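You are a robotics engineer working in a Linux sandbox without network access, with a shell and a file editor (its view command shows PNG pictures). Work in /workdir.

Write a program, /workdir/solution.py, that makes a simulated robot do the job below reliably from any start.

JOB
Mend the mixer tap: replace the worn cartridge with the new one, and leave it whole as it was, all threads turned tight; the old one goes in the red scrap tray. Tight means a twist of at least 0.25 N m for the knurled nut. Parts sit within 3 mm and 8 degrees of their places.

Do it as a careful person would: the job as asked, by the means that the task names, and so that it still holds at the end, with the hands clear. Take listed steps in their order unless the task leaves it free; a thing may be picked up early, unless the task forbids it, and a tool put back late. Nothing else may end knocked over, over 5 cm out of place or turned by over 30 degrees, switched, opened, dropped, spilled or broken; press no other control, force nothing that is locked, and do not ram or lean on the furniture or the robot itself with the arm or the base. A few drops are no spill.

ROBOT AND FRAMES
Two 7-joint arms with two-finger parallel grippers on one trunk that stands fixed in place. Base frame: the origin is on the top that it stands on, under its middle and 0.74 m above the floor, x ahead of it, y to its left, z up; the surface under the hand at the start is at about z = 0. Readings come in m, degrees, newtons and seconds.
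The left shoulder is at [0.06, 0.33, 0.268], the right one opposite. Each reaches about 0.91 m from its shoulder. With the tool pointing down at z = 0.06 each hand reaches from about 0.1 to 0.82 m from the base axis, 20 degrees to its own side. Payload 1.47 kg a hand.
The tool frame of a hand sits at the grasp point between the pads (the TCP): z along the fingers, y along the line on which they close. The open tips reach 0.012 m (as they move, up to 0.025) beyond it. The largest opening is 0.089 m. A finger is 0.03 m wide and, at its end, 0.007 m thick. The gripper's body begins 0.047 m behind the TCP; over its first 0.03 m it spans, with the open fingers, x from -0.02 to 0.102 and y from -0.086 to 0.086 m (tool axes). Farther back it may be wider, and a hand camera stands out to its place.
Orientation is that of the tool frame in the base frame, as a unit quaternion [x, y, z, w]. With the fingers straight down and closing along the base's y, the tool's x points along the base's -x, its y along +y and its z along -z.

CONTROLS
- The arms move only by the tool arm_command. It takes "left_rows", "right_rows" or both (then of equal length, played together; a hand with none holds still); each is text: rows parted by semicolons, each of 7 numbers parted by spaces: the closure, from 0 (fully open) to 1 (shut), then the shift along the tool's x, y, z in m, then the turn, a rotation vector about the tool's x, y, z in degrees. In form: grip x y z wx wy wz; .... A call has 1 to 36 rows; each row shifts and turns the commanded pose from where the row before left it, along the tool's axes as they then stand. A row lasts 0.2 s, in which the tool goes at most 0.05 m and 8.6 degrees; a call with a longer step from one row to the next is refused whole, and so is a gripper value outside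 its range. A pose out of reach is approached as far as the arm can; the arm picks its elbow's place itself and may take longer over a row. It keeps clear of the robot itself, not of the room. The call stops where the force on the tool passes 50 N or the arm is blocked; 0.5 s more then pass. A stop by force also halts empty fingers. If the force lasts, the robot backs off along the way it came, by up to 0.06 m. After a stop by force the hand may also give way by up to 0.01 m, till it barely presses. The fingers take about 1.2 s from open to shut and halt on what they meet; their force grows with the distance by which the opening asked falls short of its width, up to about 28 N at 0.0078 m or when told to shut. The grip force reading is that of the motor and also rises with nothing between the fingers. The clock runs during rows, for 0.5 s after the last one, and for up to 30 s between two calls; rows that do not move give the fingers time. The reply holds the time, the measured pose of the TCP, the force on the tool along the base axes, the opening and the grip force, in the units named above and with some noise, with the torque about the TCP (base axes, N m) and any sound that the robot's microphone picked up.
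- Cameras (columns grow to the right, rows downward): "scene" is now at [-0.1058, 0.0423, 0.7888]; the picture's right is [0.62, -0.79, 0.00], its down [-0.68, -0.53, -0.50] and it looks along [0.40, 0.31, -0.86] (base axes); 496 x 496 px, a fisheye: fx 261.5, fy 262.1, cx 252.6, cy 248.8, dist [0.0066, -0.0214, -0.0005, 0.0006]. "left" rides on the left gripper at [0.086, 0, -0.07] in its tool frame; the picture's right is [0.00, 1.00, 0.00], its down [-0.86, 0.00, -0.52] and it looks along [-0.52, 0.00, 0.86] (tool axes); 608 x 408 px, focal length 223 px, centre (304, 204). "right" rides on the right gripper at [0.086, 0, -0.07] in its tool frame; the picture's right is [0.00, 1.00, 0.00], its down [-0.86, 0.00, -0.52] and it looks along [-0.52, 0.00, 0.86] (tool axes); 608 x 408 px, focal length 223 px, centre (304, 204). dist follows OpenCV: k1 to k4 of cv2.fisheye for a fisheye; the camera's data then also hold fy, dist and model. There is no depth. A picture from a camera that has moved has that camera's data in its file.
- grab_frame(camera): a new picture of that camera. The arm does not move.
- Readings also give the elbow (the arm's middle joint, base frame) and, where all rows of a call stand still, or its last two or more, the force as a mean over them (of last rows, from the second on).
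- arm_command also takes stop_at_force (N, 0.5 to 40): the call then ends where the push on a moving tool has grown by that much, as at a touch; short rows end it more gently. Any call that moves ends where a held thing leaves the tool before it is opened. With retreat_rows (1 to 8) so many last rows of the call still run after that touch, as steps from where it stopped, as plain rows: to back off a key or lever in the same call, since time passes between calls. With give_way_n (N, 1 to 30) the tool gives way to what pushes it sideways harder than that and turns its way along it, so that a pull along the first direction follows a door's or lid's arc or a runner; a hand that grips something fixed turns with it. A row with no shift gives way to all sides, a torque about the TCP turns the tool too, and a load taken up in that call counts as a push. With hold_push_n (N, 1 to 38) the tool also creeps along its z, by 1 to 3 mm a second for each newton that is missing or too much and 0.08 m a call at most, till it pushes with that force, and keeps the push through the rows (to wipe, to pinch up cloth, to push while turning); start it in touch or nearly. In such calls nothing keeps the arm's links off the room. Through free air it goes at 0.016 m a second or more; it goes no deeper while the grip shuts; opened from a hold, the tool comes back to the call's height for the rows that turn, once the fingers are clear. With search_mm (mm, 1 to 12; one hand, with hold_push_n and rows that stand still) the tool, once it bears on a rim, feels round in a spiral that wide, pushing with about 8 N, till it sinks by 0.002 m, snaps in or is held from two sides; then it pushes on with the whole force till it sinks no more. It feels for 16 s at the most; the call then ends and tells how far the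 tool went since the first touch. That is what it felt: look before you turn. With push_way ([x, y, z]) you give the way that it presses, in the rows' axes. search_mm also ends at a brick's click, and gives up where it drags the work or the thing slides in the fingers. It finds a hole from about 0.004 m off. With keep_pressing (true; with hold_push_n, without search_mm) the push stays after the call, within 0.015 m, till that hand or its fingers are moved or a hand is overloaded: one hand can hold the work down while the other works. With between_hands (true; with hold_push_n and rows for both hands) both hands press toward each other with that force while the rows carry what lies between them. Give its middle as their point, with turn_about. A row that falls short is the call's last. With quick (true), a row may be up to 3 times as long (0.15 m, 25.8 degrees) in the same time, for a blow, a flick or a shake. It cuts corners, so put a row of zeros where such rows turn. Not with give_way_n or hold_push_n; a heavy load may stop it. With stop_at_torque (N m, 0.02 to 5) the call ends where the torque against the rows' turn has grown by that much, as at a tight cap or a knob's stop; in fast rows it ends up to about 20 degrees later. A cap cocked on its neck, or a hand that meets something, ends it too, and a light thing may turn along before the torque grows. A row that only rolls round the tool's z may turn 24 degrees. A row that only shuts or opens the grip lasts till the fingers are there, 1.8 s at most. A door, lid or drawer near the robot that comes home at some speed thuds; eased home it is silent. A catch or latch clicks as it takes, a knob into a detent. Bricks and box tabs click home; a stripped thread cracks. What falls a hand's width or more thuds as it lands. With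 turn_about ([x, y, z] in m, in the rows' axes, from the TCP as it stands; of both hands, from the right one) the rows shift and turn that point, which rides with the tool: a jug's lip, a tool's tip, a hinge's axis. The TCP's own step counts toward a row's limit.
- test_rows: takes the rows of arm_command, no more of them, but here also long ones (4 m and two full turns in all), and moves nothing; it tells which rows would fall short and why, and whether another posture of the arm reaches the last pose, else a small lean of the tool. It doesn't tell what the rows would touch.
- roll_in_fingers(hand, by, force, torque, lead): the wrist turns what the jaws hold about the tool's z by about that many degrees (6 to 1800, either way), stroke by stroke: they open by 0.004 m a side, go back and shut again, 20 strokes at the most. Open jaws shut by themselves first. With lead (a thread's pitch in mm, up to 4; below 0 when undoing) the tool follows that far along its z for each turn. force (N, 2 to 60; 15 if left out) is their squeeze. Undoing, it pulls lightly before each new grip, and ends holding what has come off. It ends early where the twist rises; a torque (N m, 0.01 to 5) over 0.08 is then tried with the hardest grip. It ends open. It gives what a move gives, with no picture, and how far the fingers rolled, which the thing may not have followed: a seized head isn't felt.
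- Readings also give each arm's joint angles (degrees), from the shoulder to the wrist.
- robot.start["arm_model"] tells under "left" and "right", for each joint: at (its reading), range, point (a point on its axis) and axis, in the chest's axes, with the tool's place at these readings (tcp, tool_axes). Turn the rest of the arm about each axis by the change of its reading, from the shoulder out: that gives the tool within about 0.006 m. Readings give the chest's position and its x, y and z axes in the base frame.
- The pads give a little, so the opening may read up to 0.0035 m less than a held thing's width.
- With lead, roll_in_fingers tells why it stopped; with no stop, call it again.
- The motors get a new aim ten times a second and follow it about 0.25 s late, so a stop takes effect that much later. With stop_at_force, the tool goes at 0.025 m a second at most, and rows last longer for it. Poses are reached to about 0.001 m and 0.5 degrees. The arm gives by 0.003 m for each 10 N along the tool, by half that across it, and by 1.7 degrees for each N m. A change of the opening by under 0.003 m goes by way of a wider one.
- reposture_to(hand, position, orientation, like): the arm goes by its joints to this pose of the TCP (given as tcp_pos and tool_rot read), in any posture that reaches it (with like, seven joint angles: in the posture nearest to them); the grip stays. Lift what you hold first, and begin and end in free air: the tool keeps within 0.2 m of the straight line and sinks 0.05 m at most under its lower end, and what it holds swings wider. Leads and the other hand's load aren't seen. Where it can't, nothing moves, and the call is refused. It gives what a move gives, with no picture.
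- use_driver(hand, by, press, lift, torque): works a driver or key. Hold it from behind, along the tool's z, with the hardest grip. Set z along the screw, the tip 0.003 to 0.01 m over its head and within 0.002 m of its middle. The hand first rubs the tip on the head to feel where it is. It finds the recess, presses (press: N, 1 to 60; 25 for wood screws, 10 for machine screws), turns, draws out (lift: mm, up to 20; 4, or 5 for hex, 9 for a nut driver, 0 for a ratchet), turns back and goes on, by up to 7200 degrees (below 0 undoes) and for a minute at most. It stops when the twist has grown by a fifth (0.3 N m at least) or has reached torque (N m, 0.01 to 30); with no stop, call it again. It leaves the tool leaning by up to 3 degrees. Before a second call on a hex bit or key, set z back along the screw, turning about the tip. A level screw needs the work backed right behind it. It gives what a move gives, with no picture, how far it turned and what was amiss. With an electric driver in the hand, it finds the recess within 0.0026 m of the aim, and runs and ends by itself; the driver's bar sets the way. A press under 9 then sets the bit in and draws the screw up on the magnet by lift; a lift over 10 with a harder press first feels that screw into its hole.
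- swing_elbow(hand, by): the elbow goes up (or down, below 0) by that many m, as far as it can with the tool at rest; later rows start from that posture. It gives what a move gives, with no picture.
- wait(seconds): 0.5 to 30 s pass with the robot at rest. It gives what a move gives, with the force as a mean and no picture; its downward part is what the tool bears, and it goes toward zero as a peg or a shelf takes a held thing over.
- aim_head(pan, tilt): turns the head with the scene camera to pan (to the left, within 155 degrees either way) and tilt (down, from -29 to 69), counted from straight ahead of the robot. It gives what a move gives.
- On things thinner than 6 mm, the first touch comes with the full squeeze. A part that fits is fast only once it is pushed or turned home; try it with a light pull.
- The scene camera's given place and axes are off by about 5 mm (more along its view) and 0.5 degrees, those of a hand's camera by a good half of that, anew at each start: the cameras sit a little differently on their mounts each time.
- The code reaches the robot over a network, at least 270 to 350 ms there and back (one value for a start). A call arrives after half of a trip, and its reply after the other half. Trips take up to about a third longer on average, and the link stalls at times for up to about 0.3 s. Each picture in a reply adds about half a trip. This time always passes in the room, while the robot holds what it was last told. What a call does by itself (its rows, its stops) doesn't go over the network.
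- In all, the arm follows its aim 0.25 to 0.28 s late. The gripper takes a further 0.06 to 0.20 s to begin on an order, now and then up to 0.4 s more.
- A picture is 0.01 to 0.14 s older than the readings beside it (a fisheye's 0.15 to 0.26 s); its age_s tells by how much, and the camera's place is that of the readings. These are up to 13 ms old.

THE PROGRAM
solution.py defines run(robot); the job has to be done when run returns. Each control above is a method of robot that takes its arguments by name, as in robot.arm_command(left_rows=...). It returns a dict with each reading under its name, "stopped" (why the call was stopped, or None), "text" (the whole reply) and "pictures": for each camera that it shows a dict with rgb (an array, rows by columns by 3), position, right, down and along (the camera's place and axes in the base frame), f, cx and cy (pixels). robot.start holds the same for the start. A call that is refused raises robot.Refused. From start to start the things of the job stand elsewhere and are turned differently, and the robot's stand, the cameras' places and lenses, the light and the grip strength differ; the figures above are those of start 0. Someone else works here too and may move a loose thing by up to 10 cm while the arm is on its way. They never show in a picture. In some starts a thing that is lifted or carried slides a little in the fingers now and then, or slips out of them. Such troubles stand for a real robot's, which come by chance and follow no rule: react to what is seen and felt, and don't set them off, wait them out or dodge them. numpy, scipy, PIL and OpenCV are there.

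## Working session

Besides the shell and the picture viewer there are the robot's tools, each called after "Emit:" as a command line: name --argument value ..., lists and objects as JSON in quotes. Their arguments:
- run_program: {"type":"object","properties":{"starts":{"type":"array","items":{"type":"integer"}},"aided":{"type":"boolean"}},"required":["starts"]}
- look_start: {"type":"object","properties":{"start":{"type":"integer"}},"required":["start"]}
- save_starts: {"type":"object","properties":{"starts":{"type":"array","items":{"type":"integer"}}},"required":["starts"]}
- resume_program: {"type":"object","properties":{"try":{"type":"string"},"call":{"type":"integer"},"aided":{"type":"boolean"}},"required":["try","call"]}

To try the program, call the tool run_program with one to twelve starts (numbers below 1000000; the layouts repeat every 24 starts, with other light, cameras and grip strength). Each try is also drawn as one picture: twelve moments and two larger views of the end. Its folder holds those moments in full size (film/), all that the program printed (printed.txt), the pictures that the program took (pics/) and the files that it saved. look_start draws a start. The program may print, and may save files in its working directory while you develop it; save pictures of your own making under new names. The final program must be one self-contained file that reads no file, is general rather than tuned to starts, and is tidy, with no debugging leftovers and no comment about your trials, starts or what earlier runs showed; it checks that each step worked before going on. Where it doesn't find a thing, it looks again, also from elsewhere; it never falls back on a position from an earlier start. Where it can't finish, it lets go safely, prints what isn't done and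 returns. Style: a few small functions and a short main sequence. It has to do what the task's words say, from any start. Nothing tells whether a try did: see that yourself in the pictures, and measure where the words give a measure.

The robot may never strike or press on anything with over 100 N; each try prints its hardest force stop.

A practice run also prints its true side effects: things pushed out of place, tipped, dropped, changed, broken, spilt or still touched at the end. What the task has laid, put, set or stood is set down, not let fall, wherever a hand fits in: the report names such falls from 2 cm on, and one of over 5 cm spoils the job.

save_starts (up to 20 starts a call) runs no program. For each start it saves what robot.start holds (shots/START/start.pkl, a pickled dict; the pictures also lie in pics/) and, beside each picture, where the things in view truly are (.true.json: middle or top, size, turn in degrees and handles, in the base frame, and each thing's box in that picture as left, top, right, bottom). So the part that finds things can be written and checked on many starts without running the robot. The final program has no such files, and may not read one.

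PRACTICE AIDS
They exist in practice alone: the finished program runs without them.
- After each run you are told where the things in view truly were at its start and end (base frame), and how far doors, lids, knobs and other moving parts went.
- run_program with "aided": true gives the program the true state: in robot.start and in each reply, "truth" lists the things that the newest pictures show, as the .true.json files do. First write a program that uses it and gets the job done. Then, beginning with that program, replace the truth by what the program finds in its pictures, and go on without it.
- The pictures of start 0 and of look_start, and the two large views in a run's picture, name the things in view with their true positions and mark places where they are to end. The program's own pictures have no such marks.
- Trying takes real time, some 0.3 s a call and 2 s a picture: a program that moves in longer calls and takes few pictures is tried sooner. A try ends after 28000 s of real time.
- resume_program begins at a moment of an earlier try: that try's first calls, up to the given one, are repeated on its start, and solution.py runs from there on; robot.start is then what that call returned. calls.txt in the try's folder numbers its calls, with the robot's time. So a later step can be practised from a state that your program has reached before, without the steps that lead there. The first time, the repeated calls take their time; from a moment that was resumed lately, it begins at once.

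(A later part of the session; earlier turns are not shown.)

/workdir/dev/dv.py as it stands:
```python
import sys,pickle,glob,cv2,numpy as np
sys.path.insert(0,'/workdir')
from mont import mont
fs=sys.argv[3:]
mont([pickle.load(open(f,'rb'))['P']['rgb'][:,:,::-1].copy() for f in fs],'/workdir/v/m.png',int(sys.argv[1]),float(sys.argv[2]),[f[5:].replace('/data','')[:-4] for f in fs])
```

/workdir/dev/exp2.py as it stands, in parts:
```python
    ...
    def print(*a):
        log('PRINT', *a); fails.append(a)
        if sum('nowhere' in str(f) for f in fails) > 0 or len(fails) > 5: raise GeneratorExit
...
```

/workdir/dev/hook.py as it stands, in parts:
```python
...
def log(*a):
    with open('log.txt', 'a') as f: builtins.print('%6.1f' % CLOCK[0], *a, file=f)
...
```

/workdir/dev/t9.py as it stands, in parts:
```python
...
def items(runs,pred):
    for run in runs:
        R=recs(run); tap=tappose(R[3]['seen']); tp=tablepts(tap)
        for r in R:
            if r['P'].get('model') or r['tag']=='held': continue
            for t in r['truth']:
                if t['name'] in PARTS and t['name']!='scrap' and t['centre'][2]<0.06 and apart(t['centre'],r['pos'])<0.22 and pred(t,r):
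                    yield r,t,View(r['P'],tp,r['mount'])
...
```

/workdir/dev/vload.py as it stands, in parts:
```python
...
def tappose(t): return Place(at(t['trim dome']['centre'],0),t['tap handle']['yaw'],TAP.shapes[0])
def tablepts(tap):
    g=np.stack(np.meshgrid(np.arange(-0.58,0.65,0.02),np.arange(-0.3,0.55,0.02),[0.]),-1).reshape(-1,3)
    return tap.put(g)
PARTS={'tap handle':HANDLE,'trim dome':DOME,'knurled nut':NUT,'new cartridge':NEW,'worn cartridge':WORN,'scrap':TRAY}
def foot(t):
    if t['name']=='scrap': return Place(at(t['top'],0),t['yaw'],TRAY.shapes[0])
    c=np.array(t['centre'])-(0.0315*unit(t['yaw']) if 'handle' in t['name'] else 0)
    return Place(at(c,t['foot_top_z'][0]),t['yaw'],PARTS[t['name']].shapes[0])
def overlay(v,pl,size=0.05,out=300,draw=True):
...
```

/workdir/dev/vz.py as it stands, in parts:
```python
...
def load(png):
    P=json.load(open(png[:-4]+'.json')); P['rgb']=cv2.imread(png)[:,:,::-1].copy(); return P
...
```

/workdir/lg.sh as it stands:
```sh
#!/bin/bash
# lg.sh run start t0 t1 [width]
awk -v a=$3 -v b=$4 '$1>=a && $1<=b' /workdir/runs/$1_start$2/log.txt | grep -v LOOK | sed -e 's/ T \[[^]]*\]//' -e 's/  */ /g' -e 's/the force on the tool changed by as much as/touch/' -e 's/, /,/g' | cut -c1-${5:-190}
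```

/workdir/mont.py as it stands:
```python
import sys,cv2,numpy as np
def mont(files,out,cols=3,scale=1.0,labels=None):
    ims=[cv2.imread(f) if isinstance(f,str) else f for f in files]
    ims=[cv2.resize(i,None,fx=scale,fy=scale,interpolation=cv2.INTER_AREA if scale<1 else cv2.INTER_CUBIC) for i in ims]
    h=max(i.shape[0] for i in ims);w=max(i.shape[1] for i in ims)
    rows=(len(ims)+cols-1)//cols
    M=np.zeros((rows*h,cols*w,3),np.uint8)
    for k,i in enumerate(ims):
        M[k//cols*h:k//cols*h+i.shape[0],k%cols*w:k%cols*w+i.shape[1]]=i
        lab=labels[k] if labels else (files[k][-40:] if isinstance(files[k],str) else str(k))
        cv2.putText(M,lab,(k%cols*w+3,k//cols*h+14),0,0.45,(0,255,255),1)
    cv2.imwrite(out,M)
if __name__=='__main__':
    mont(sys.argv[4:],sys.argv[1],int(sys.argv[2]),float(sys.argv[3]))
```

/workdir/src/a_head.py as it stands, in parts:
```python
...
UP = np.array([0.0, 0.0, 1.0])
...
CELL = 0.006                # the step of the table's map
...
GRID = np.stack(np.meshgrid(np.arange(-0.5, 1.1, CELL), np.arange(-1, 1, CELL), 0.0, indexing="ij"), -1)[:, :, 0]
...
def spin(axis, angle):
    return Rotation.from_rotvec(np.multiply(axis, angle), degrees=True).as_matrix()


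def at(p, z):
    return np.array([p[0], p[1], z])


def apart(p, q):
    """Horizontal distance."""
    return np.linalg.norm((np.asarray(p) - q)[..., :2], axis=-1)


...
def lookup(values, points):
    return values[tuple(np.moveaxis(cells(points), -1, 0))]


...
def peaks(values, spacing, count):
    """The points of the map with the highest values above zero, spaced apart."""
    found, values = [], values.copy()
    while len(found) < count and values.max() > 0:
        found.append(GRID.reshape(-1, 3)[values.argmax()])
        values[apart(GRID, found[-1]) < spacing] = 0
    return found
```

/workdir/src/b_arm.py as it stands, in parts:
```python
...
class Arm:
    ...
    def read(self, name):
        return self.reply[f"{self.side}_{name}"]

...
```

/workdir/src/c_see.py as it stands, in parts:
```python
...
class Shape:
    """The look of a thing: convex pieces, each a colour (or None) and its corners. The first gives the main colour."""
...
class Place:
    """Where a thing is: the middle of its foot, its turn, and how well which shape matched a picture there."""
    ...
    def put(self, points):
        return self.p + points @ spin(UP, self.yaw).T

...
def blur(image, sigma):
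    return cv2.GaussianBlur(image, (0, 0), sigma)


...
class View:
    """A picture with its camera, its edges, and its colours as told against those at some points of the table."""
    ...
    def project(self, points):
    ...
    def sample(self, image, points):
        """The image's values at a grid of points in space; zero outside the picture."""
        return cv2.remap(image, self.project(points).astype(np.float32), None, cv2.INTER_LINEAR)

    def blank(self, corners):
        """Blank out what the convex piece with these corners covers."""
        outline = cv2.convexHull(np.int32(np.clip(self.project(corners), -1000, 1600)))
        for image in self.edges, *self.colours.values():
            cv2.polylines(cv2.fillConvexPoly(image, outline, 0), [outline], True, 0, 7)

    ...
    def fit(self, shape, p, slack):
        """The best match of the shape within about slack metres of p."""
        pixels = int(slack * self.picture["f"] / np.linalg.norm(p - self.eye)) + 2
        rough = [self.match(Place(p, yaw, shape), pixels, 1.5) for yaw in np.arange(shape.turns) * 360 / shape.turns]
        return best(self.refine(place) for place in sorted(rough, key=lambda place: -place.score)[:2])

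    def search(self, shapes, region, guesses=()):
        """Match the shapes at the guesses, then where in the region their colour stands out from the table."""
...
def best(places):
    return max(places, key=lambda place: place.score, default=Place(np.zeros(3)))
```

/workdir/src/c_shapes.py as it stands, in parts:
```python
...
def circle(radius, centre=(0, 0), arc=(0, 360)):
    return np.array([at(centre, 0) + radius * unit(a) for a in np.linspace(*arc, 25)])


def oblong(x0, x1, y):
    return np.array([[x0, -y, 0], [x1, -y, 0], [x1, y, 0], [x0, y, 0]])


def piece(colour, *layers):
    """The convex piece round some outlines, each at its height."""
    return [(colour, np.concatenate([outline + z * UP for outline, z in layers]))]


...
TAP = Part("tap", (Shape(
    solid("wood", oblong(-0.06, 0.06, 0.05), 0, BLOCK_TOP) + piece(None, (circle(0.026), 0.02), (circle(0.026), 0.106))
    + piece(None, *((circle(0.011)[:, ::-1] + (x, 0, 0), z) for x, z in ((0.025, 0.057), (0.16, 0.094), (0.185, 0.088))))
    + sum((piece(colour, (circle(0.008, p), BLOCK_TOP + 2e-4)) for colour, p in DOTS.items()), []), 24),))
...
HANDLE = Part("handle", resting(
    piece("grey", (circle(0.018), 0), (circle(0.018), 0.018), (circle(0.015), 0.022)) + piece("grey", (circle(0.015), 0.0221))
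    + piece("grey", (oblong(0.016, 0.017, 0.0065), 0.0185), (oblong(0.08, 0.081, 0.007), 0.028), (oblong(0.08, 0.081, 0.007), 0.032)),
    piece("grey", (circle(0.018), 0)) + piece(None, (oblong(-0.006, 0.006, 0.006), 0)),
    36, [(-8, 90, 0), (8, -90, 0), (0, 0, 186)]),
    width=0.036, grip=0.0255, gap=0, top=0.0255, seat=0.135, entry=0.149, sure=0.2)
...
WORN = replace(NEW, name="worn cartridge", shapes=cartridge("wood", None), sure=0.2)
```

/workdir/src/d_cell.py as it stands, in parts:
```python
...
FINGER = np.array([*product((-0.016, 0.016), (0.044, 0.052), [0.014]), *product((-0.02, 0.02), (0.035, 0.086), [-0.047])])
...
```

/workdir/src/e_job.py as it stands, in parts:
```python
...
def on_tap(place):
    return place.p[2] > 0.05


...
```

View /workdir/v/m.png

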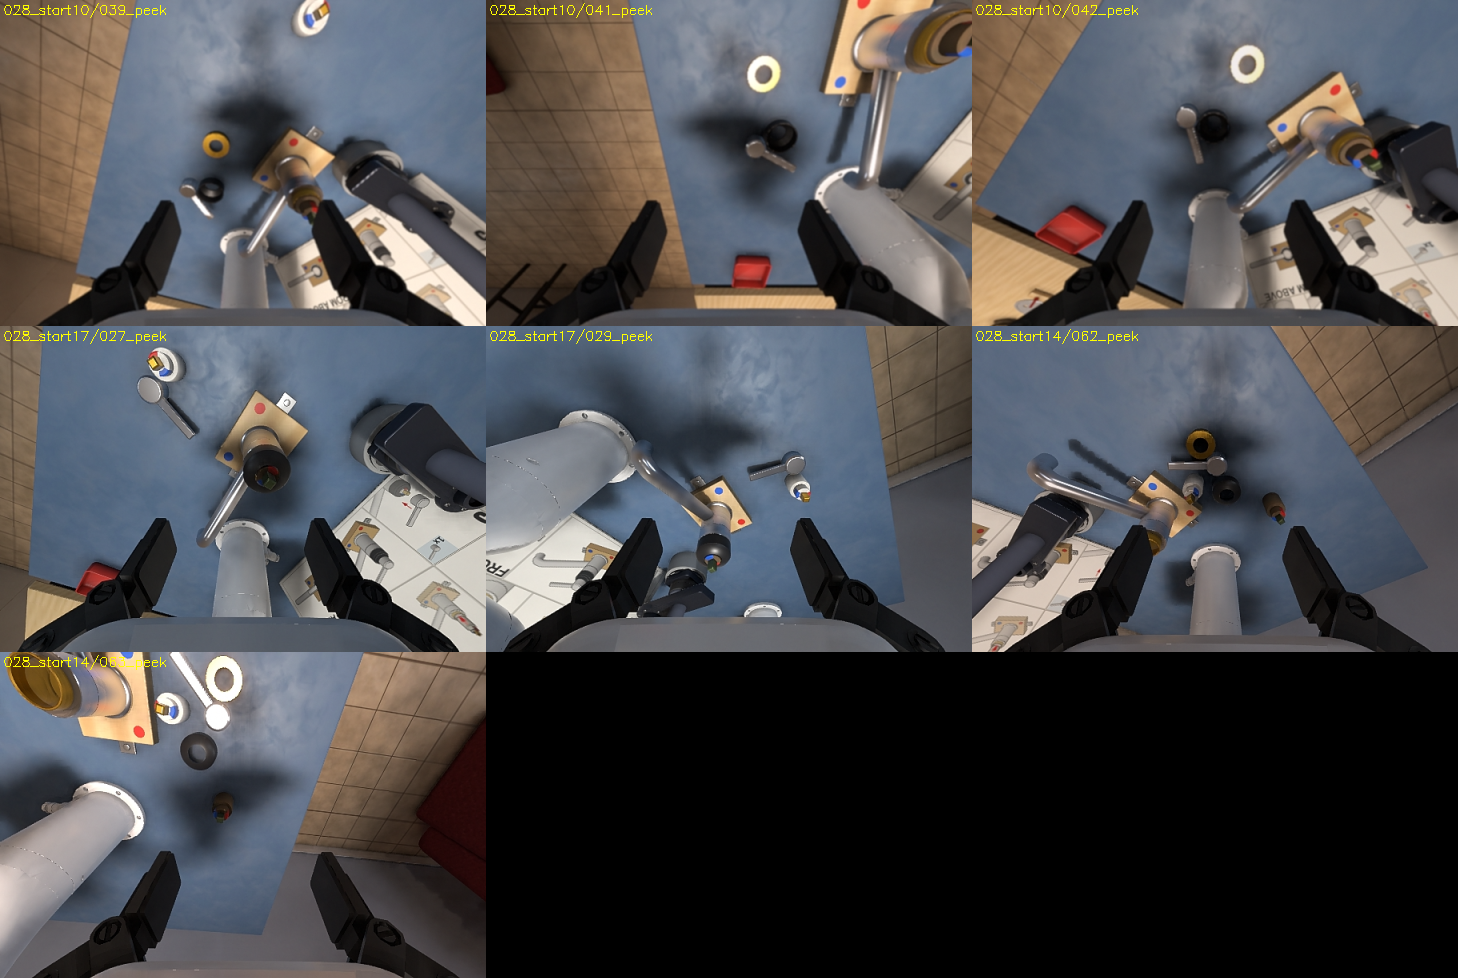

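```bash
cd /workdir && ./lg.sh 028 17 0 128 170 | grep -vE "move|fingers"; ./lg.sh 028 10 976 1002 210
```

```text
 3.8 reposture_to l [0.3968,0.5459,0.3501] h 32.4 lean 0.2 F [-0.2,0.4,0.0] w 0.0888 J [-31 -15 0 112 0 82 0] 
 7.4 reposture_to l [0.1609,0.3946,1.1281] h 32.4 lean 174.7 F [-1.0,0.5,-0.8] w 0.0888 J [-40 -8 4 49 0 -35 3] 
 10.9 reposture_to r [0.2866,-0.0003,0.3502] h 55.5 lean 0.1 F [0.2,0.3,0.2] w 0.0888 J [ 51 -15 3 112 0 82 0] 
 14.7 reposture_to r [0.1278,-0.2323,1.1281] h 55.3 lean 175.0 F [0.1,-0.3,-0.4] w 0.0888 J [ 55 -8 0 49 0 -35 0] 
 22.4 SEARCH tap score 0.21 shape 0 at [0.172 0.1228 0. ] err [7. 2.8] yaw 0.0
 22.4 SEARCH tap score 0.27 shape 0 at [0.1686 0.1165 0. ] err [ 3.6 -3.5] yaw -0.5
 22.4 SEARCH tap score 0.21 shape 0 at [0.1663 0.129 0. ] err [1.3 9. ] yaw -0.5
 22.4 SEARCH scrap tray score 0.05 shape 0 at [0.3667 0.6401 0. ] err [ 71.7 -39.9] yaw 54.6
 22.4 SEARCH scrap tray score 0.04 shape 0 at [0.385 0.6602 0. ] err [ 90. -19.8] yaw 71.0
 22.4 SEARCH scrap tray score 0.00 shape None at [0. 0. 0.] err [-295. -680.] yaw -86.0
 33.2 reposture_to l [0.3969,0.5452,0.3498] h 32.5 lean 0.2 F [-0.2,0.6,0.2] w 0.0888 J [-30 -15 -2 112 0 82 0] 
 36.2 reposture_to l [0.2618,-0.0705,0.2299] h 26.7 lean 0.1 F [0.1,0.7,0.0] w 0.0888 J [ 57 -3 6 121 0 63 89] 
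 36.2 SEARCH tap score 0.24 shape 0 at [0.1658 0.1229 0. ] err [0.8 2.9] yaw 179.5
 40.7 reposture_to l [0.1059,0.1234,0.23] h 42.5 lean 0.3 F [-0.6,-0.1,0.2] w 0.0888 J [ 73 -56 3 158 2 77 117] 
 40.7 FIT dot 0.04
 40.7 FIT dot 0.01
 46.4 reposture_to l [0.1062,0.1236,0.3504] h -37.8 lean 0.3 F [-0.1,-0.5,0.1] w 0.0888 J [ 75 -51 0 136 0 95 38] 
 46.4 FIT dot 0.05
 46.4 FIT dot 0.04
 50.0 reposture_to l [0.1056,0.1232,0.2303] h 242.3 lean 0.3 F [0.5,-0.5,0.2] w 0.0888 J [ 76 -56 0 158 0 77 -40] 
 50.0 FIT dot 0.05
 50.0 FIT dot 0.04
 55.9 reposture_to l [0.1052,0.1236,0.3498] h 162.3 lean 0.2 F [0.0,-0.6,0.2] w 0.0888 J [ 77 -52 0 137 0 95 -120] 
 55.9 FIT dot 0.04
 55.9 FIT dot 0.03
 62.5 reposture_to l [0.1361,0.1229,0.2297] h 50.1 lean 0.3 F [-0.5,0.1,0.2] w 0.0888 J [ 69 -53 0 157 0 76 119] 
 62.5 FIT dot 0.01
 62.5 FIT dot 0.01
 68.2 reposture_to l [0.1353,0.123,0.3499] h -29.8 lean 0.2 F [-0.4,0.8,0.0] w 0.0888 J [ 67 -50 1 136 1 94 38] 
 68.2 FIT dot 0.03
 68.2 FIT dot 0.04
 71.7 reposture_to l [0.1354,0.1232,0.2297] h 250.0 lean 0.3 F [0.6,0.3,0.2] w 0.0888 J [ 68 -54 0 157 0 76 -40] 
 71.7 FIT dot 0.03
 71.7 FIT dot 0.03
 77.5 reposture_to l [0.1363,0.1232,0.3502] h 170.2 lean 0.3 F [-1.0,-0.4,0.2] w 0.0888 J [ 70 -50 0 136 0 93 -119] 
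 77.5 FIT dot 0.03
 77.5 FIT dot 0.03
 84.0 reposture_to l [0.0655,0.1242,0.2298] h 31.5 lean 0.1 F [0.1,0.2,-0.5] w 0.0888 J [ 84 -58 3 159 2 78 117] 
 84.0 FIT dot 0.03
 84.0 FIT dot 0.05
 89.8 reposture_to l [0.0653,0.1235,0.3503] h -48.4 lean 0.2 F [-0.1,-0.6,-0.3] w 0.0888 J [ 84 -53 1 137 1 95 37] 
 89.8 FIT dot 0.05
 89.8 FIT dot 0.04
 93.5 reposture_to l [0.0659,0.1235,0.2302] h 231.6 lean 0.1 F [0.1,0.7,-0.4] w 0.0888 J [ 87 -57 1 159 1 78 -41] 
 93.5 FIT dot 0.05
 93.5 FIT dot 0.04
 99.4 reposture_to l [0.0661,0.1235,0.3495] h 151.6 lean 0.1 F [0.6,-0.4,-0.7] w 0.0888 J [ 88 -53 0 137 0 95 -120] 
 99.4 FIT dot 0.04
 99.4 FIT dot 0.03
 99.4 PRINT inspect new cartridge: the tap cannot be measured
 103.6 reposture_to l [0.397,0.5459,0.3495] h 32.9 lean 0.2 F [0.3,0.5,-0.1] w 0.0888 J [-31 -15 -1 112 0 82 0] 
 107.1 reposture_to l [0.1608,0.3942,1.1282] h 32.4 lean 175.0 F [-0.6,-0.5,0.7] w 0.0888 J [-37 -8 2 49 0 -35 2] 
 115.0 SEARCH tap score 0.21 shape 0 at [0.1711 0.1223 0. ] err [6.1 2.3] yaw -0.5
 115.0 SEARCH tap score 0.28 shape 0 at [0.1683 0.117 0. ] err [ 3.3 -3. ] yaw -1.4
 115.0 SEARCH tap score 0.22 shape 0 at [0.1665 0.1294 0. ] err [1.5 9.4] yaw 0.5
 115.0 SEARCH scrap tray score 0.05 shape 0 at [0.3651 0.6415 0. ] err [ 70.1 -38.5] yaw 56.0 STALE
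 115.0 SEARCH scrap tray score 0.03 shape 0 at [0.3814 0.6582 0. ] err [ 86.4 -21.8] yaw 71.0 STALE
 115.0 SEARCH scrap tray score 0.00 shape None at [0. 0. 0.] err [-295. -680.] yaw -86.0 STALE
 976.8 spill l [0.2036,0.0796,0.2296] h -68.1 lean 0.3 F [0.1,-0.11,0.01] w 0.0888 J [ 58 -37 1 149 0 67 -8] 
 976.8 SPILT knurled nut [0.2041 0.0794 0.2281]
 979.3 move l [0.2028,0.08,0.2306] h -60.4 lean 0.3 F [0.2,-0.3,-0.6] w 0.0888 J [ 56 -36 3 148 1 68 -1] 
 979.3 SEARCH knurled nut score 0.41 shape 0 at [0.2021 0.0719 0. ] err [ 0.1 -0.1] yaw -114.0
 979.3 PICK knurled nut left
 981.4 fingers l [0.2028,0.08,0.2305] h -60.4 lean 0.3 F [0.03,-0.14,0.08] w 0.0827 J [ 56 -36 3 148 1 68 -1] 
 983.7 reposture_to l [0.2016,0.0723,0.2302] h 0.0 lean 0.2 F [0.6,0.3,0.1] w 0.0827 J [ 63 -35 -2 148 -1 67 62] 
 991.2 move l [0.2027,0.073,0.0695] h -0.1 lean 0.2 F [-0.8,-0.1,0.7] w 0.0827 J [ 61 -16 0 163 0 32 61] 
 991.2 FIT score 0.38 shape 0 at [0.2015 0.0716 0. ] err [-0.5 -0.4] yaw -114.0
 991.2 FIT score 0.23 shape 1 at [0.2164 0.0715 0. ] err [14.4 -0.5] yaw 67.2
 991.2 FIT score 0.19 shape 2 at [0.201 0.0718 0. ] err [-1. -0.2] yaw -114.0
 993.9 move l [0.2012,0.0704,0.0705] h -0.1 lean 0.3 F [0.0,-0.3,0.1] w 0.0827 J [ 61 -16 0 163 0 32 61] 
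 995.4 move l [0.2018,0.0715,0.0692] h -0.1 lean 0.4 F [0.1,0.3,-0.1] w 0.0827 J [ 61 -15 0 163 0 32 61] 
 997.7 feel l [0.2031,0.0717,0.0421] h -0.0 lean 0.4 F [0.2,-0.4,1.4] w 0.0832 J [ 61 -9 0 164 0 25 60] stopped in row 8 (left hand): touch w
 999.1 move l [0.2033,0.0719,0.044] h 0.2 lean 0.3 F [0.5,-0.3,0.0] w 0.0829 J [ 61 -10 0 164 0 25 60] 
1001.1 fingers l [0.2031,0.0716,0.0438] h 0.5 lean 0.2 F [-0.35,-0.02,0.8] w 0.0 J [ 61 -9 0 164 0 25 61] 
1001.1 PRINT aside knurled nut: the fingers did not get the knurled nut
```

```bash
cd /workdir && ./lg.sh 028 0 959 1040 190 | grep -v "FIT"
```

```text
 959.8 spill l [0.5897,0.1103,0.2125] h 46.9 lean 0.0 F [0.07,-0.14,-0.01] w 0.0888 J [23 20 0 92 0 66 69] 
 959.8 SPILT new cartridge [0.5887 0.1102 0.2114]
 961.5 fingers l [0.5897,0.1103,0.2125] h 46.9 lean 0.0 F [-0.6,0.04,0.44] w 0.0888 J [23 20 0 92 0 66 69] 
 963.0 move l [0.5896,0.1094,0.2288] h 46.9 lean 0.1 F [-0.7,0.3,0.1] w 0.0888 J [23 20 0 90 0 69 69] 
 965.6 reposture_to l [0.5861,0.1104,0.2299] h -22.8 lean 0.0 F [-0.2,-0.5,-0.2] w 0.0888 J [21 19 1 91 0 69 0] 
 965.6 SEARCH new cartridge score 0.13 shape 1 at [0.5477 0.166 0. ] err [ 0.7 -15. ] yaw 91.5 tilt 90
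 971.5 reposture_to l [0.4299,0.08,0.2307] h -34.0 lean 0.1 F [0.5,-0.1,0.0] w 0.0888 J [ 26 -4 7 121 0 63 0] 
 971.5 SEARCH new cartridge score 0.23 shape 1 at [0.5477 0.1654 0. ] err [ 0.7 -15.6] yaw 89.6 tilt 90
 975.6 reposture_to l [0.5496,0.1633,0.2303] h -18.5 lean 0.2 F [-0.4,-0.1,-1.0] w 0.0888 J [ 18 8 0 105 0 65 0] 
 975.6 SEARCH new cartridge score 0.23 shape 1 at [0.5484 0.1658 0. ] err [ 1.4 -15.2] yaw 90.9 tilt 90
 975.6 PICK new cartridge left
 979.2 fingers l [0.5503,0.1642,0.2302] h -18.5 lean 0.1 F [0.06,-0.01,0.2] w 0.0586 J [ 18 9 0 105 0 65 0] 
 982.8 reposture_to l [0.5361,0.1951,0.2299] h 111.8 lean 0.2 F [-0.4,-0.3,0.3] w 0.0586 J [ 22 4 -6 111 0 64 127] 
 990.4 move l [0.5369,0.1949,0.0704] h 112.0 lean 30.0 F [0.1,0.6,0.4] w 0.0586 J [ 10 14 0 131 58 29 71] 
 994.0 move l [0.5354,0.1971,0.0727] h 111.9 lean 29.9 F [-0.4,-0.1,-0.1] w 0.0586 J [ 10 13 0 132 58 30 71] 
 995.5 move l [0.5363,0.1962,0.0714] h 111.8 lean 29.9 F [-0.2,-0.3,0.0] w 0.0586 J [ 10 14 0 132 58 30 71] 
 997.7 feel l [0.5416,0.186,0.0521] h 111.8 lean 29.9 F [-0.1,-0.4,1.6] w 0.0586 J [ 11 18 0 130 61 28 68] stopped in row 7 (left hand): touch w
 999.2 move l [0.5397,0.1867,0.0526] h 111.8 lean 29.9 F [0.4,-0.1,0.4] w 0.0586 J [ 11 17 0 130 61 28 68] 
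1000.7 move l [0.5419,0.1865,0.0549] h 111.9 lean 30.3 F [0.8,-0.5,0.0] w 0.0586 J [ 10 17 0 130 62 28 68] 
1002.9 fingers l [0.5428,0.1869,0.0574] h 111.9 lean 30.4 F [-0.16,0.3,2.21] w 0.0 J [ 10 17 0 130 62 28 68] 
1002.9 PRINT aside new cartridge: the fingers did not get the new cartridge
1004.8 fingers l [0.5427,0.1871,0.0578] h 111.9 lean 30.4 F [-0.02,0.24,1.26] w 0.0159 J [ 10 17 0 130 62 28 68] 
1006.5 release l [0.5345,0.2048,0.0893] h 111.8 lean 30.4 F [-0.3,-0.6,1.0] w 0.0159 J [ 10 11 -1 133 56 32 72] 
1008.8 move l [0.5344,0.2048,0.2301] h 111.8 lean 0.3 F [-0.4,0.6,0.7] w 0.0159 J [ 19 4 -4 111 0 64 126] 
1011.1 fingers l [0.5345,0.2049,0.2299] h 111.8 lean 0.3 F [-0.03,-0.03,-0.04] w 0.089 J [ 19 4 -4 111 0 64 126] 
1014.6 reposture_to l [0.5497,0.1697,0.2294] h -18.3 lean 0.2 F [-0.8,0.8,-0.9] w 0.089 J [ 14 8 3 106 0 65 0] 
1014.6 SEARCH new cartridge score 0.33 shape 1 at [0.5579 0.1645 0. ] err [ 2.9 -14.5] yaw 90.2 tilt 90
1014.6 PICK new cartridge left
1017.6 fingers l [0.5497,0.1698,0.2306] h -18.2 lean 0.2 F [0.0,-0.11,-0.21] w 0.0589 J [ 14 8 3 105 0 65 0] 
1020.7 reposture_to l [0.5603,0.1956,0.23] h 86.2 lean 0.0 F [-0.1,-0.1,1.1] w 0.0589 J [ 18 9 -4 105 0 65 100] 
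1028.4 move l [0.5597,0.1968,0.072] h 86.1 lean 30.0 F [0.4,0.2,0.6] w 0.0589 J [ 0 22 4 117 40 46 61] 
1032.2 move l [0.5584,0.1976,0.0709] h 86.6 lean 29.9 F [0.8,-0.4,0.4] w 0.0589 J [ 0 22 4 117 40 46 61] 
1034.3 feel l [0.5584,0.1842,0.0518] h 86.5 lean 30.0 F [0.3,0.9,0.1] w 0.0589 J [ 1 25 5 117 42 43 60] stopped in row 7 (left hand): touch w
1035.9 move l [0.5572,0.1853,0.054] h 86.1 lean 30.0 F [0.3,0.4,0.0] w 0.0589 J [ 1 25 5 117 41 44 60] 
1037.4 move l [0.5587,0.1847,0.0527] h 86.1 lean 30.0 F [-0.7,0.1,0.4] w 0.0589 J [ 1 25 5 117 41 44 60] 
1039.5 fingers l [0.5607,0.1844,0.0572] h 86.3 lean 30.1 F [-0.17,0.29,3.29] w 0.0001 J [ 1 24 5 117 41 44 60] 
1039.5 PRINT aside new cartridge: the fingers did not get the new cartridge
```

```bash
cd /workdir && grep -E "LOOK" runs/028_start0/log.txt | awk '$1>=959 && $1<=1080' | tr '\n' ';'; python3 dev/dv.py 3 0.8 $(for n in $(grep -E "LOOK" runs/028_start0/log.txt | awk '$1>=970 && $1<=1070 {printf "%03d ", $3}'); do ls runs/028_start0/data/${n}_*; done)
```

```text
 959.8 LOOK 59 spilt; 965.6 LOOK 60 peek; 971.5 LOOK 61 peek; 975.6 LOOK 62 peek; 990.4 LOOK 63 approach;1014.6 LOOK 64 peek;1028.4 LOOK 65 approach;1050.7 LOOK 66 peek;1064.7 LOOK 67 approach;1075.9 LOOK 68 held;
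```

View /workdir/v/m.png

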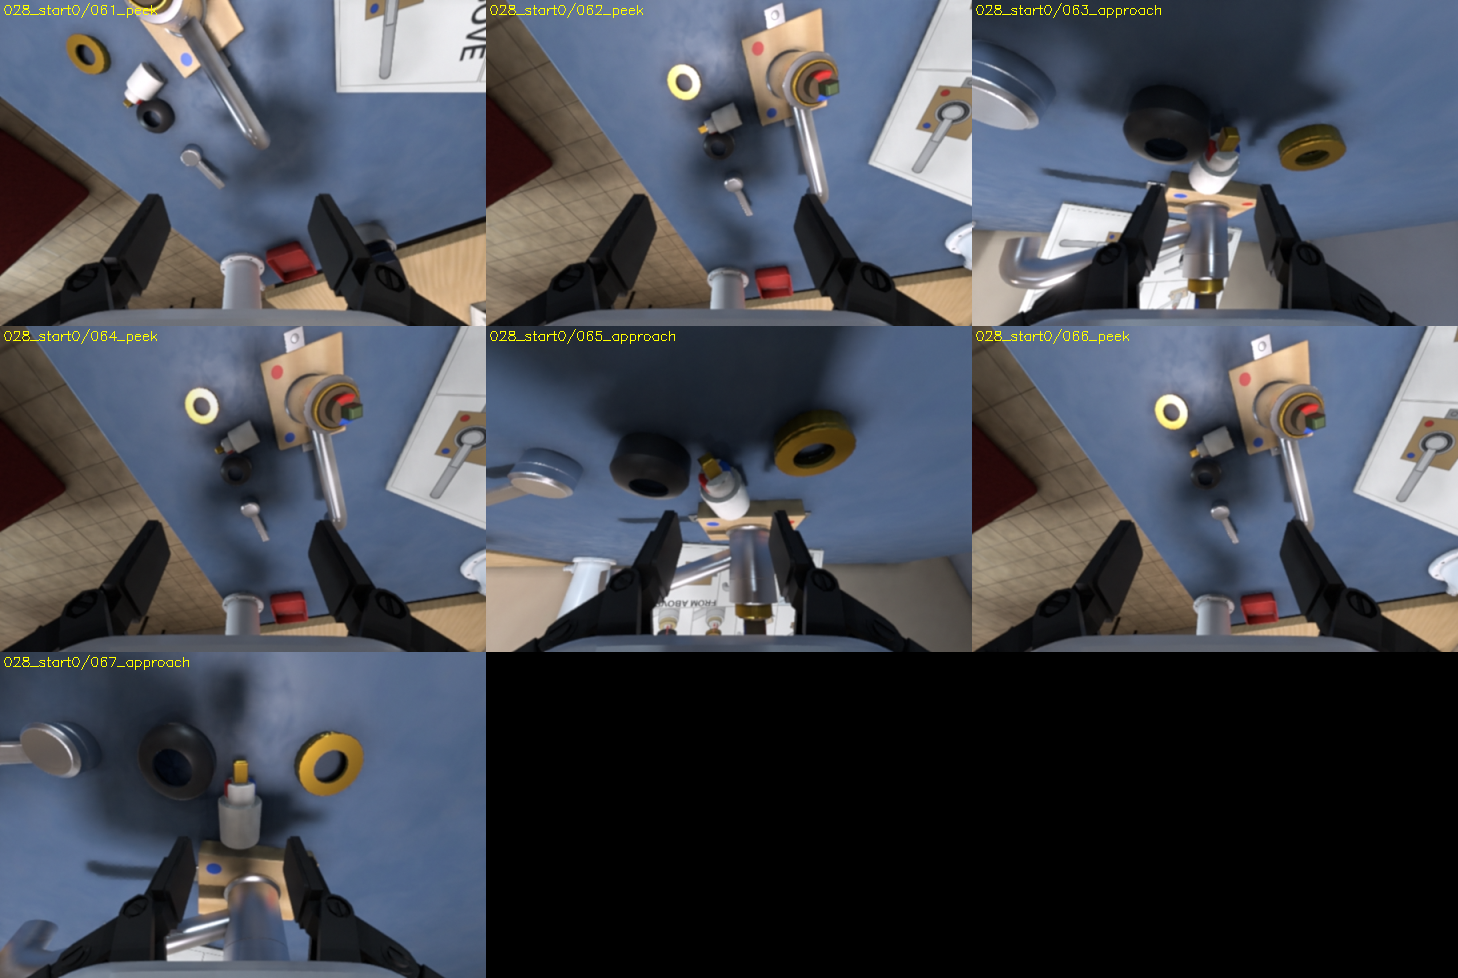

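```bash
cd /workdir && cat > dev/slips.py <<'E'
import sys,re,glob,pickle,numpy as np
exec(open('/workdir/dev/vload.py').read())
for run in sys.argv[1:]:
  for d in sorted(glob.glob(f'runs/{run}_start*')):
    L=open(d+'/log.txt').read().split('\n'); fs=sorted(glob.glob(d+'/data/*.pkl'))
    tap=None
    for i,l in enumerate(L):
        if ' TAP ' in l and tap is None:
            tap=np.array(re.search(r'at \[([^\]]*)\]',l).group(1).split(),float)
            s=pickle.load(open(fs[5],'rb'))['seen']; yaw=s['tap handle']['yaw']
        if 'slipped' in l:
            name=re.search(r'the (.*) slipped',l).group(1); p=np.array(re.search(r'\[([^\]]*)\]',L[i-1]).group(1).split(),float)
            q=np.array(re.search(r'\[([^\]]*)\]',[x for x in L[:i-1] if ' lean ' in x][-1]).group(1).split(),float)
            n=[int(x.split()[2]) for x in L[i:] if ' LOOK ' in x][:3]; t=None
            for k in n:
                r=pickle.load(open(fs[k-1],'rb')); tt=[x for x in r['truth'] if x['name']=={'handle':'tap handle'}.get(name,name)]
                if tt: t=tt[0]; break
            R=spin(UP,yaw)
            print(d[5:],l.split()[0],name,L[i-1].split()[1],'from',np.round((q-tap)@R,2),'at',np.round((p-tap)@R,2),'->',t and np.round((t['centre']-tap)@R,2),t and t['tilt'])
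E
python3 dev/slips.py 026 027 028
```

```text
Traceback (most recent call last):
  File "/workdir/dev/slips.py", line 12, in <module>
    name=re.search(r'the (.*) slipped',l).group(1); p=np.array(re.search(r'\[([^\]]*)\]',L[i-1]).group(1).split(),float)
                                                      ~~~~~~~~^^^^^^^^^^^^^^^^^^^^^^^^^^^^^^^^^^^^^^^^^^^^^^^^^^^^^^^^^^
ValueError: could not convert string to float: '0.3571,'
```

```bash
cd /workdir && sed -i "s/\.group(1)\.split()/.group(1).replace(',',' ').split()/g" dev/slips.py && python3 dev/slips.py 026 027 028
```

```text
026_start35 153.0 trim dome move from [-0.18  0.12  0.23] at [-0.18  0.12  0.14] -> [-0.22  0.12  0.01] 180
026_start44 291.1 knurled nut move from [-0.   -0.    0.14] at [-0.   -0.    0.19] -> [-0.   -0.    0.13] 22
026_start44 358.8 knurled nut move from [ 0.   -0.    0.15] at [0.   0.   0.17] -> [-0.   -0.    0.13] 20
027_start39 178.8 trim dome move from [ 0.13 -0.13  0.23] at [ 0.13 -0.13  0.15] -> [0.11 0.01 0.01] 0
027_start40 338.4 worn cartridge move from [ 0.   -0.    0.18] at [ 0.   -0.    0.23] -> [-0.06 -0.07  0.02] 90
027_start43 467.5 knurled nut move from [0.2  0.13 0.06] at [0.2  0.13 0.23] -> [0.16 0.14 0.01] 0
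027_start45 259.2 knurled nut feel from [0.12 0.13 0.07] at [0.12 0.13 0.04] -> [0.11 0.11 0.01] 0
028_start0 496.3 trim dome reposture_to from [ 0.3  -0.04  0.23] at [ 0.08 -0.12  0.23] -> [ 0.06 -0.13  0.01] 0
028_start0 637.2 knurled nut move from [ 0.   -0.    0.14] at [0.   0.   0.19] -> [-0.   -0.    0.13] 20
028_start0 801.1 new cartridge move from [-0.18 -0.14  0.09] at [-0.18 -0.14  0.35] -> [-0.26 -0.12  0.02] 90
028_start0 843.1 new cartridge move from [-0.21 -0.13  0.06] at [-0.21 -0.13  0.32] -> [-0.13 -0.15  0.02] 90
028_start0 1582.9 new cartridge move from [0.28 0.09 0.09] at [0.28 0.09 0.26] -> [0.28 0.09 0.04] 0
028_start14 547.3 new cartridge move from [ 0.   -0.09  0.06] at [ 0.   -0.09  0.09] -> [ 0.   -0.09  0.04] 0
028_start17 490.6 trim dome move from [-0.12 -0.11  0.23] at [-0.12 -0.11  0.11] -> [-0.29 -0.08  0.01] 180
028_start17 919.6 knurled nut move from [-0.12 -0.12  0.23] at [-0.12 -0.12  0.09] -> [-0.18 -0.11  0.01] 0
028_start17 960.6 knurled nut move from [-0.18 -0.11  0.06] at [-0.18 -0.11  0.22] -> [-0.15 -0.15  0.01] 0
028_start5 1012.0 trim dome move from [0.31 0.01 0.35] at [0.31 0.01 0.18] -> [0.24 0.11 0.01] 180
028_start5 1494.8 new cartridge reposture_to from [0.32 0.   0.35] at [0.02 0.12 0.36] -> [0.24 0.06 0.04] 0
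```

```bash
cd /workdir && cat > dev/t13.py <<'E'
exec(open('/workdir/dev/vload.py').read())
def setup(f):
    r=pickle.load(open(f,'rb')); d=f.split('/data')[0]
    s=pickle.load(open(sorted(glob.glob(d+'/data/*.pkl'))[5],'rb'))['seen']; tap=tappose(s)
    return r,tap,View(r['P'],tablepts(tap),r['mount'])
if __name__=='__main__':
  ims=[]
  for f,name in [('runs/028_start17/data/027_peek.pkl','tap handle'),('runs/028_start17/data/029_peek.pkl','tap handle'),('runs/028_start14/data/062_peek.pkl','tap handle'),('runs/028_start14/data/063_peek.pkl','tap handle'),('runs/028_start10/data/039_peek.pkl','trim dome'),('runs/028_start10/data/040_peek.pkl','trim dome'),('runs/028_start0/data/088_peek.pkl','tap handle'),('runs/028_start0/data/089_peek.pkl','tap handle')]:
    r,tap,v=setup(f); t=[x for x in r['truth'] if x['name']==name][0]; part=PARTS[name]
    p=at(foot(t).p,0); fits=[v.fit(s,p,0.02) for s in part.shapes]
    print(f,[round(x.score,2) for x in fits]); b=best(fits)
    ims.append(overlay(v,b,0.08))
    c=part.shapes[0].pieces[0][0]
    import copy
    v2=copy.copy(v); v2.picture=dict(v.picture,rgb=np.uint8(255*np.dstack([v.colours[c],np.linalg.norm(v.edges,axis=2),v.colours['table']])))
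    ims.append(overlay(v2,b,0.08,draw=False))
  mont(ims,'v/m.png',4,1.0,['']*len(ims))
E
python3 dev/t13.py
```

```text
runs/028_start17/data/027_peek.pkl [0.45, 0.2, 0.22, 0.3]
runs/028_start17/data/029_peek.pkl [0.36, 0.22, 0.2, 0.26]
runs/028_start14/data/062_peek.pkl [0.4, 0.24, 0.21, 0.29]
runs/028_start14/data/063_peek.pkl [0.14, 0.1, 0.1, 0.11]
runs/028_start10/data/039_peek.pkl [0.3, 0.26, 0.31]
runs/028_start10/data/040_peek.pkl [0.21, 0.21, 0.25]
runs/028_start0/data/088_peek.pkl [0.12, 0.21, 0.18, 0.12]
runs/028_start0/data/089_peek.pkl [0.13, 0.16, 0.16, 0.11]
```

View /workdir/v/m.png

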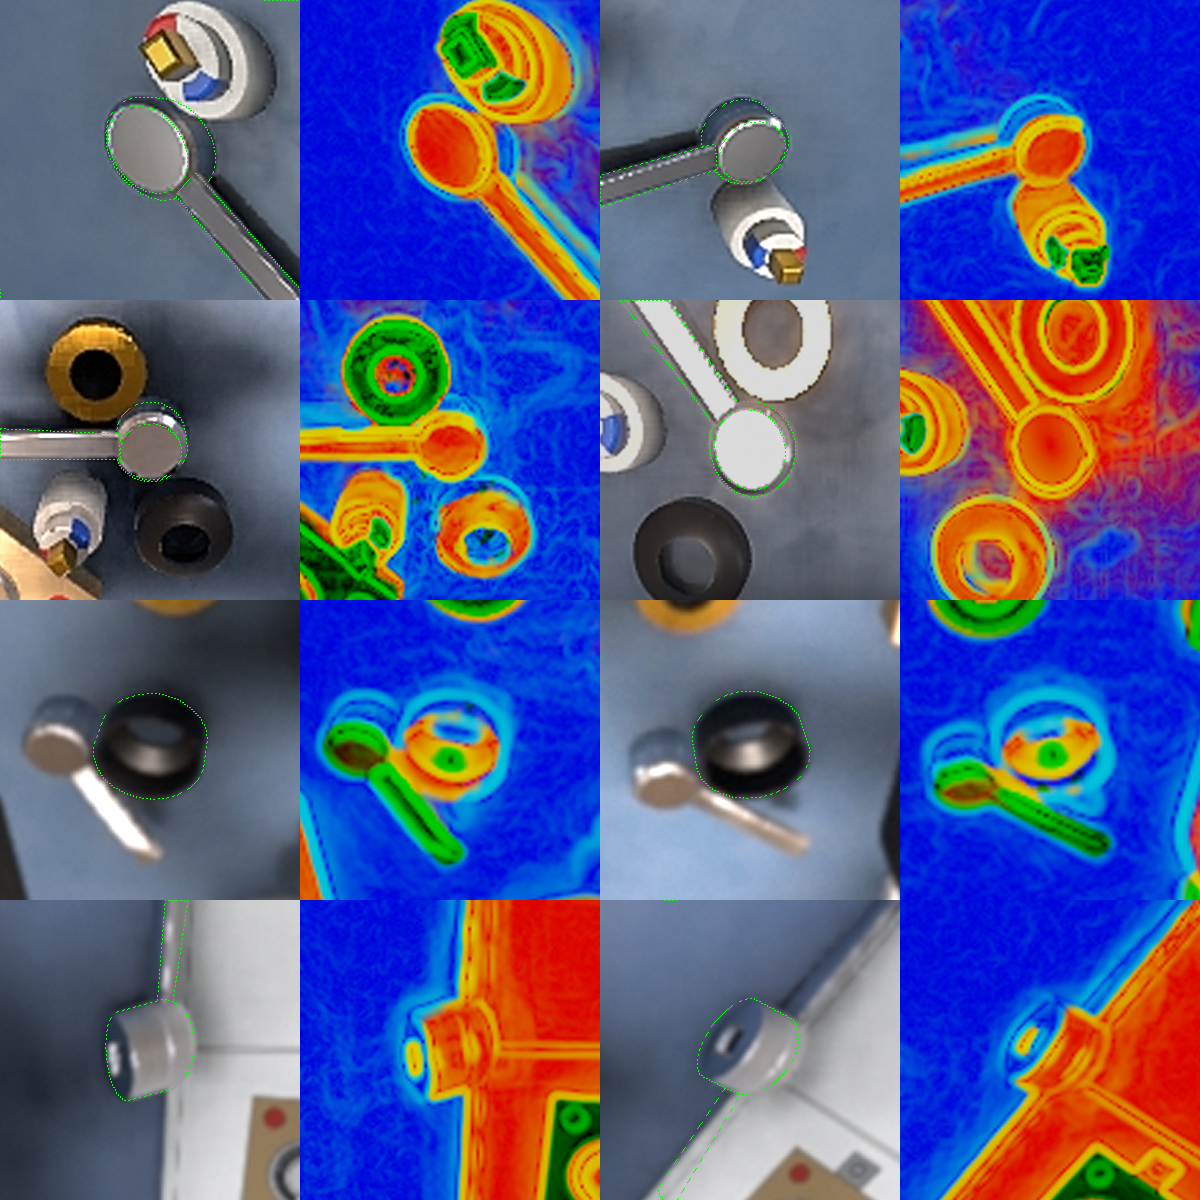

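```bash
cd /workdir && mkdir -p dev/old/v28 && cp src/* dev/old/v28/ && ls runs | sed 's/_start.*//' | uniq -c | tr '\n' ' '; cat > dev/t14.py <<'E'
# collect peek views with a fallen/loose target part in view
exec(open('/workdir/dev/vload.py').read())
out=[]
for d in sorted(glob.glob('runs/02[1-8]_start*')):
    fs=sorted(glob.glob(d+'/data/*.pkl'))
    if len(fs)<8: continue
    s=pickle.load(open(fs[5],'rb'))['seen']
    if 'trim dome' not in s or 'tap handle' not in s: continue
    tap=tappose(s)
    for f in fs:
        if 'peek' not in f: continue
        r=pickle.load(open(f,'rb')); name={'handle':'tap handle'}.get(r['part'],r['part'])
        if name not in PARTS or name=='scrap': continue
        t=[x for x in r['truth'] if x['name']==name]
        vis=bool(t) and t[0]['centre'][2]<0.06 and t[0]['centre'][2]>0
        out.append((f,name,vis,t[0]['tilt'] if vis else None,apart(t[0]['centre'],r['pos']) if vis else None,tap.p,tap.yaw))
pickle.dump(out,open('dev/views.pkl','wb'))
from collections import Counter
print(len(out)); print(sorted(Counter((o[1],o[2],o[3] and round(o[3]/90)) for o in out).items(),key=str))
E
python3 dev/t14.py
```

```text
      1 002       1 004       1 005       1 006       1 007       1 008       1 009       1 010       1 011       1 012       1 013       1 014       1 015       4 016       9 017       8 018       4 019       3 020       4 021       3 022       4 023       3 024       3 025       8 026      12 027       8 028 1053
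[(('knurled nut', False, None), 29), (('knurled nut', True, 0), 126), (('knurled nut', True, 1), 16), (('knurled nut', True, 2), 14), (('new cartridge', True, 0), 179), (('new cartridge', True, 1), 38), (('tap handle', False, None), 25), (('tap handle', True, 0), 124), (('tap handle', True, 1), 209), (('tap handle', True, 2), 25), (('trim dome', False, None), 4), (('trim dome', True, 0), 124), (('trim dome', True, 1), 30), (('trim dome', True, 2), 82), (('worn cartridge', True, 0), 20), (('worn cartridge', True, 1), 8)]
```

```bash
cd /workdir && cat > dev/t15.py <<'E'
import os; os.environ['OMP_NUM_THREADS']='1'; os.environ['OPENBLAS_NUM_THREADS']='1'
exec(open('/workdir/dev/vload.py').read())
cv2.setNumThreads(1)
from multiprocessing import Pool
V=pickle.load(open('dev/views.pkl','rb'))
rng=np.random.default_rng(0)
S=[]
for name in PARTS:
    c=[v for v in V if v[1]==name and ('028' in v[0] or '027' in v[0] and v[3] or v[3] and 'handle' not in name)]
    rng.shuffle(c); S+=c[:70]
TABS=piece(None,(oblong(-0.086,0.086,0.014),0.0),(oblong(-0.086,0.086,0.014),0.004))
def region(tap):
    q=(GRID-tap.p)@spin(UP,tap.yaw); t=(q[...,0]>-0.61)&(q[...,0]<0.67)&(q[...,1]>-0.32)&(q[...,1]<0.57)
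    for foot,rad in ((0,0,0),0.08),((0.06,0.33,0),0.06),((0.06,-0.33,0),0.06): t&=apart(GRID,foot)>rad
    return t
def paint(v,corners,w=3):
    outline = cv2.convexHull(np.int32(np.clip(v.project(corners), -1000, 1600)))
    for name,image in [('e',v.edges),*v.colours.items()]:
        val=int(name=='table')
        cv2.polylines(cv2.fillConvexPoly(image, outline, val), [outline], True, val, w)
def search(v,shapes,reg,guesses,n=5):
    colour, corners = shapes[0].pieces[0]
    points, size = GRID + corners.mean(0) * UP, np.ptp(corners[:, 1])
    own, table = (v.sample(v.colours[name], points) for name in (colour, "table"))
    own = cv2.morphologyEx(own, cv2.MORPH_TOPHAT, np.ones((int(1.6 * size / CELL),) * 2))
    promise = blur(own, size / CELL / 3) * blur(table, size / CELL) * reg
    return [best(v.fit(shape, p, 0.6 * size) for shape in shapes) for p in peaks(promise - 0.02, size, n)]
def one(a):
    (f,name,vis,tilt,dist,tp,ty),var=a
    r=pickle.load(open(f,'rb')); tap=Place(tp,ty,TAP.shapes[0]); part=PARTS[name]
    v=View(r['P'],tablepts(tap),r['mount']); table=region(tap)
    for side in -1,1: v.blank(r['pos']+FINGER*(1,side,1)@r['rot'].T)
    others={PARTS[n]:foot(t) for n,t in r['seen'].items() if n in PARTS and n not in (name,'scrap') and t.get('tilt',0)<20}
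    if var==0:
        for pl in [tap,*others.values()]:
            for c,k in pl.shape.pieces:
                if c!='wood' or part is WORN: v.blank(pl.put(k))
    else:
        w={1:3,2:5,3:3}[var]
        for pl in [replace(tap,shape=Shape(tap.shape.pieces+TABS)),*(o for o in others.values() if var<3 or on_tap(o))]:
            for c,k in pl.shape.pieces: paint(v,pl.put(k),w)
        for ft,rad in ((0,0,0),0.075),((0.06,0.33,0),0.06),((0.06,-0.33,0),0.06):
            if var==2: paint(v,piece(None,(circle(rad,ft),0),(circle(rad,ft),0.01))[0][1])
    c=search(v,part.shapes,table&(apart(GRID,r['pos'])<0.35),[])
    t=r['seen'].get(name); q=foot(t).p
    if t['tilt']>45: q=np.array(t['centre'])
    tol=0.045 if t['tilt']>45 and part is HANDLE else 0.025
    return f,name,vis,tilt,dist,[(x.score,part.shapes.index(x.shape),bool(vis and apart(x.p,q)<tol),bool(lookup(table,x.p)),(x.p-tap.p)@spin(UP,tap.yaw),x.p,min([(apart(x.p,o.p),p.name) for p,o in others.items()],default=(9,''))) for x in c]
if __name__=='__main__':
  for var in map(int,sys.argv[1:]):
    with Pool(2) as p: R=p.map(one,[(s,var) for s in S],4)
    pickle.dump(R,open(f'dev/res{var}.pkl','wb'))
E
cat > dev/t16.py <<'E'
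import pickle,sys,numpy as np
np.set_printoptions(suppress=True,precision=2)
for var in sys.argv[1:]:
    R=pickle.load(open(f'dev/res{var}.pkl','rb')); print('variant',var)
    for name in sorted({r[1] for r in R}):
        rs=[r for r in R if r[1]==name]; near=[r for r in rs if r[2] and r[4]<0.2]
        T=np.array([max([c[0] for c in r[5] if c[2]],default=0) for r in near]); F=np.array([max([c[0] for c in r[5] if not c[2] and c[3]],default=0) for r in rs])
        Fn=np.array([max([c[0] for c in r[5] if not c[2] and c[3]],default=0) for r in near])
        print(' %-15s n=%d true pct5,10,25,50 %s  miss %d  beaten %d | false pct50,75,90,100 %s'%(name,len(near),np.percentile(T,[5,10,25,50]),(T==0).sum(),(Fn>T).sum(),np.percentile(F,[50,75,90,100])))
E
time python3 dev/t15.py 0 1; python3 dev/t16.py 0 1
```

```text
Still running in the background as job /tmp/bash_jobs.1000/e84a12b16b4b (pid 7194).
```

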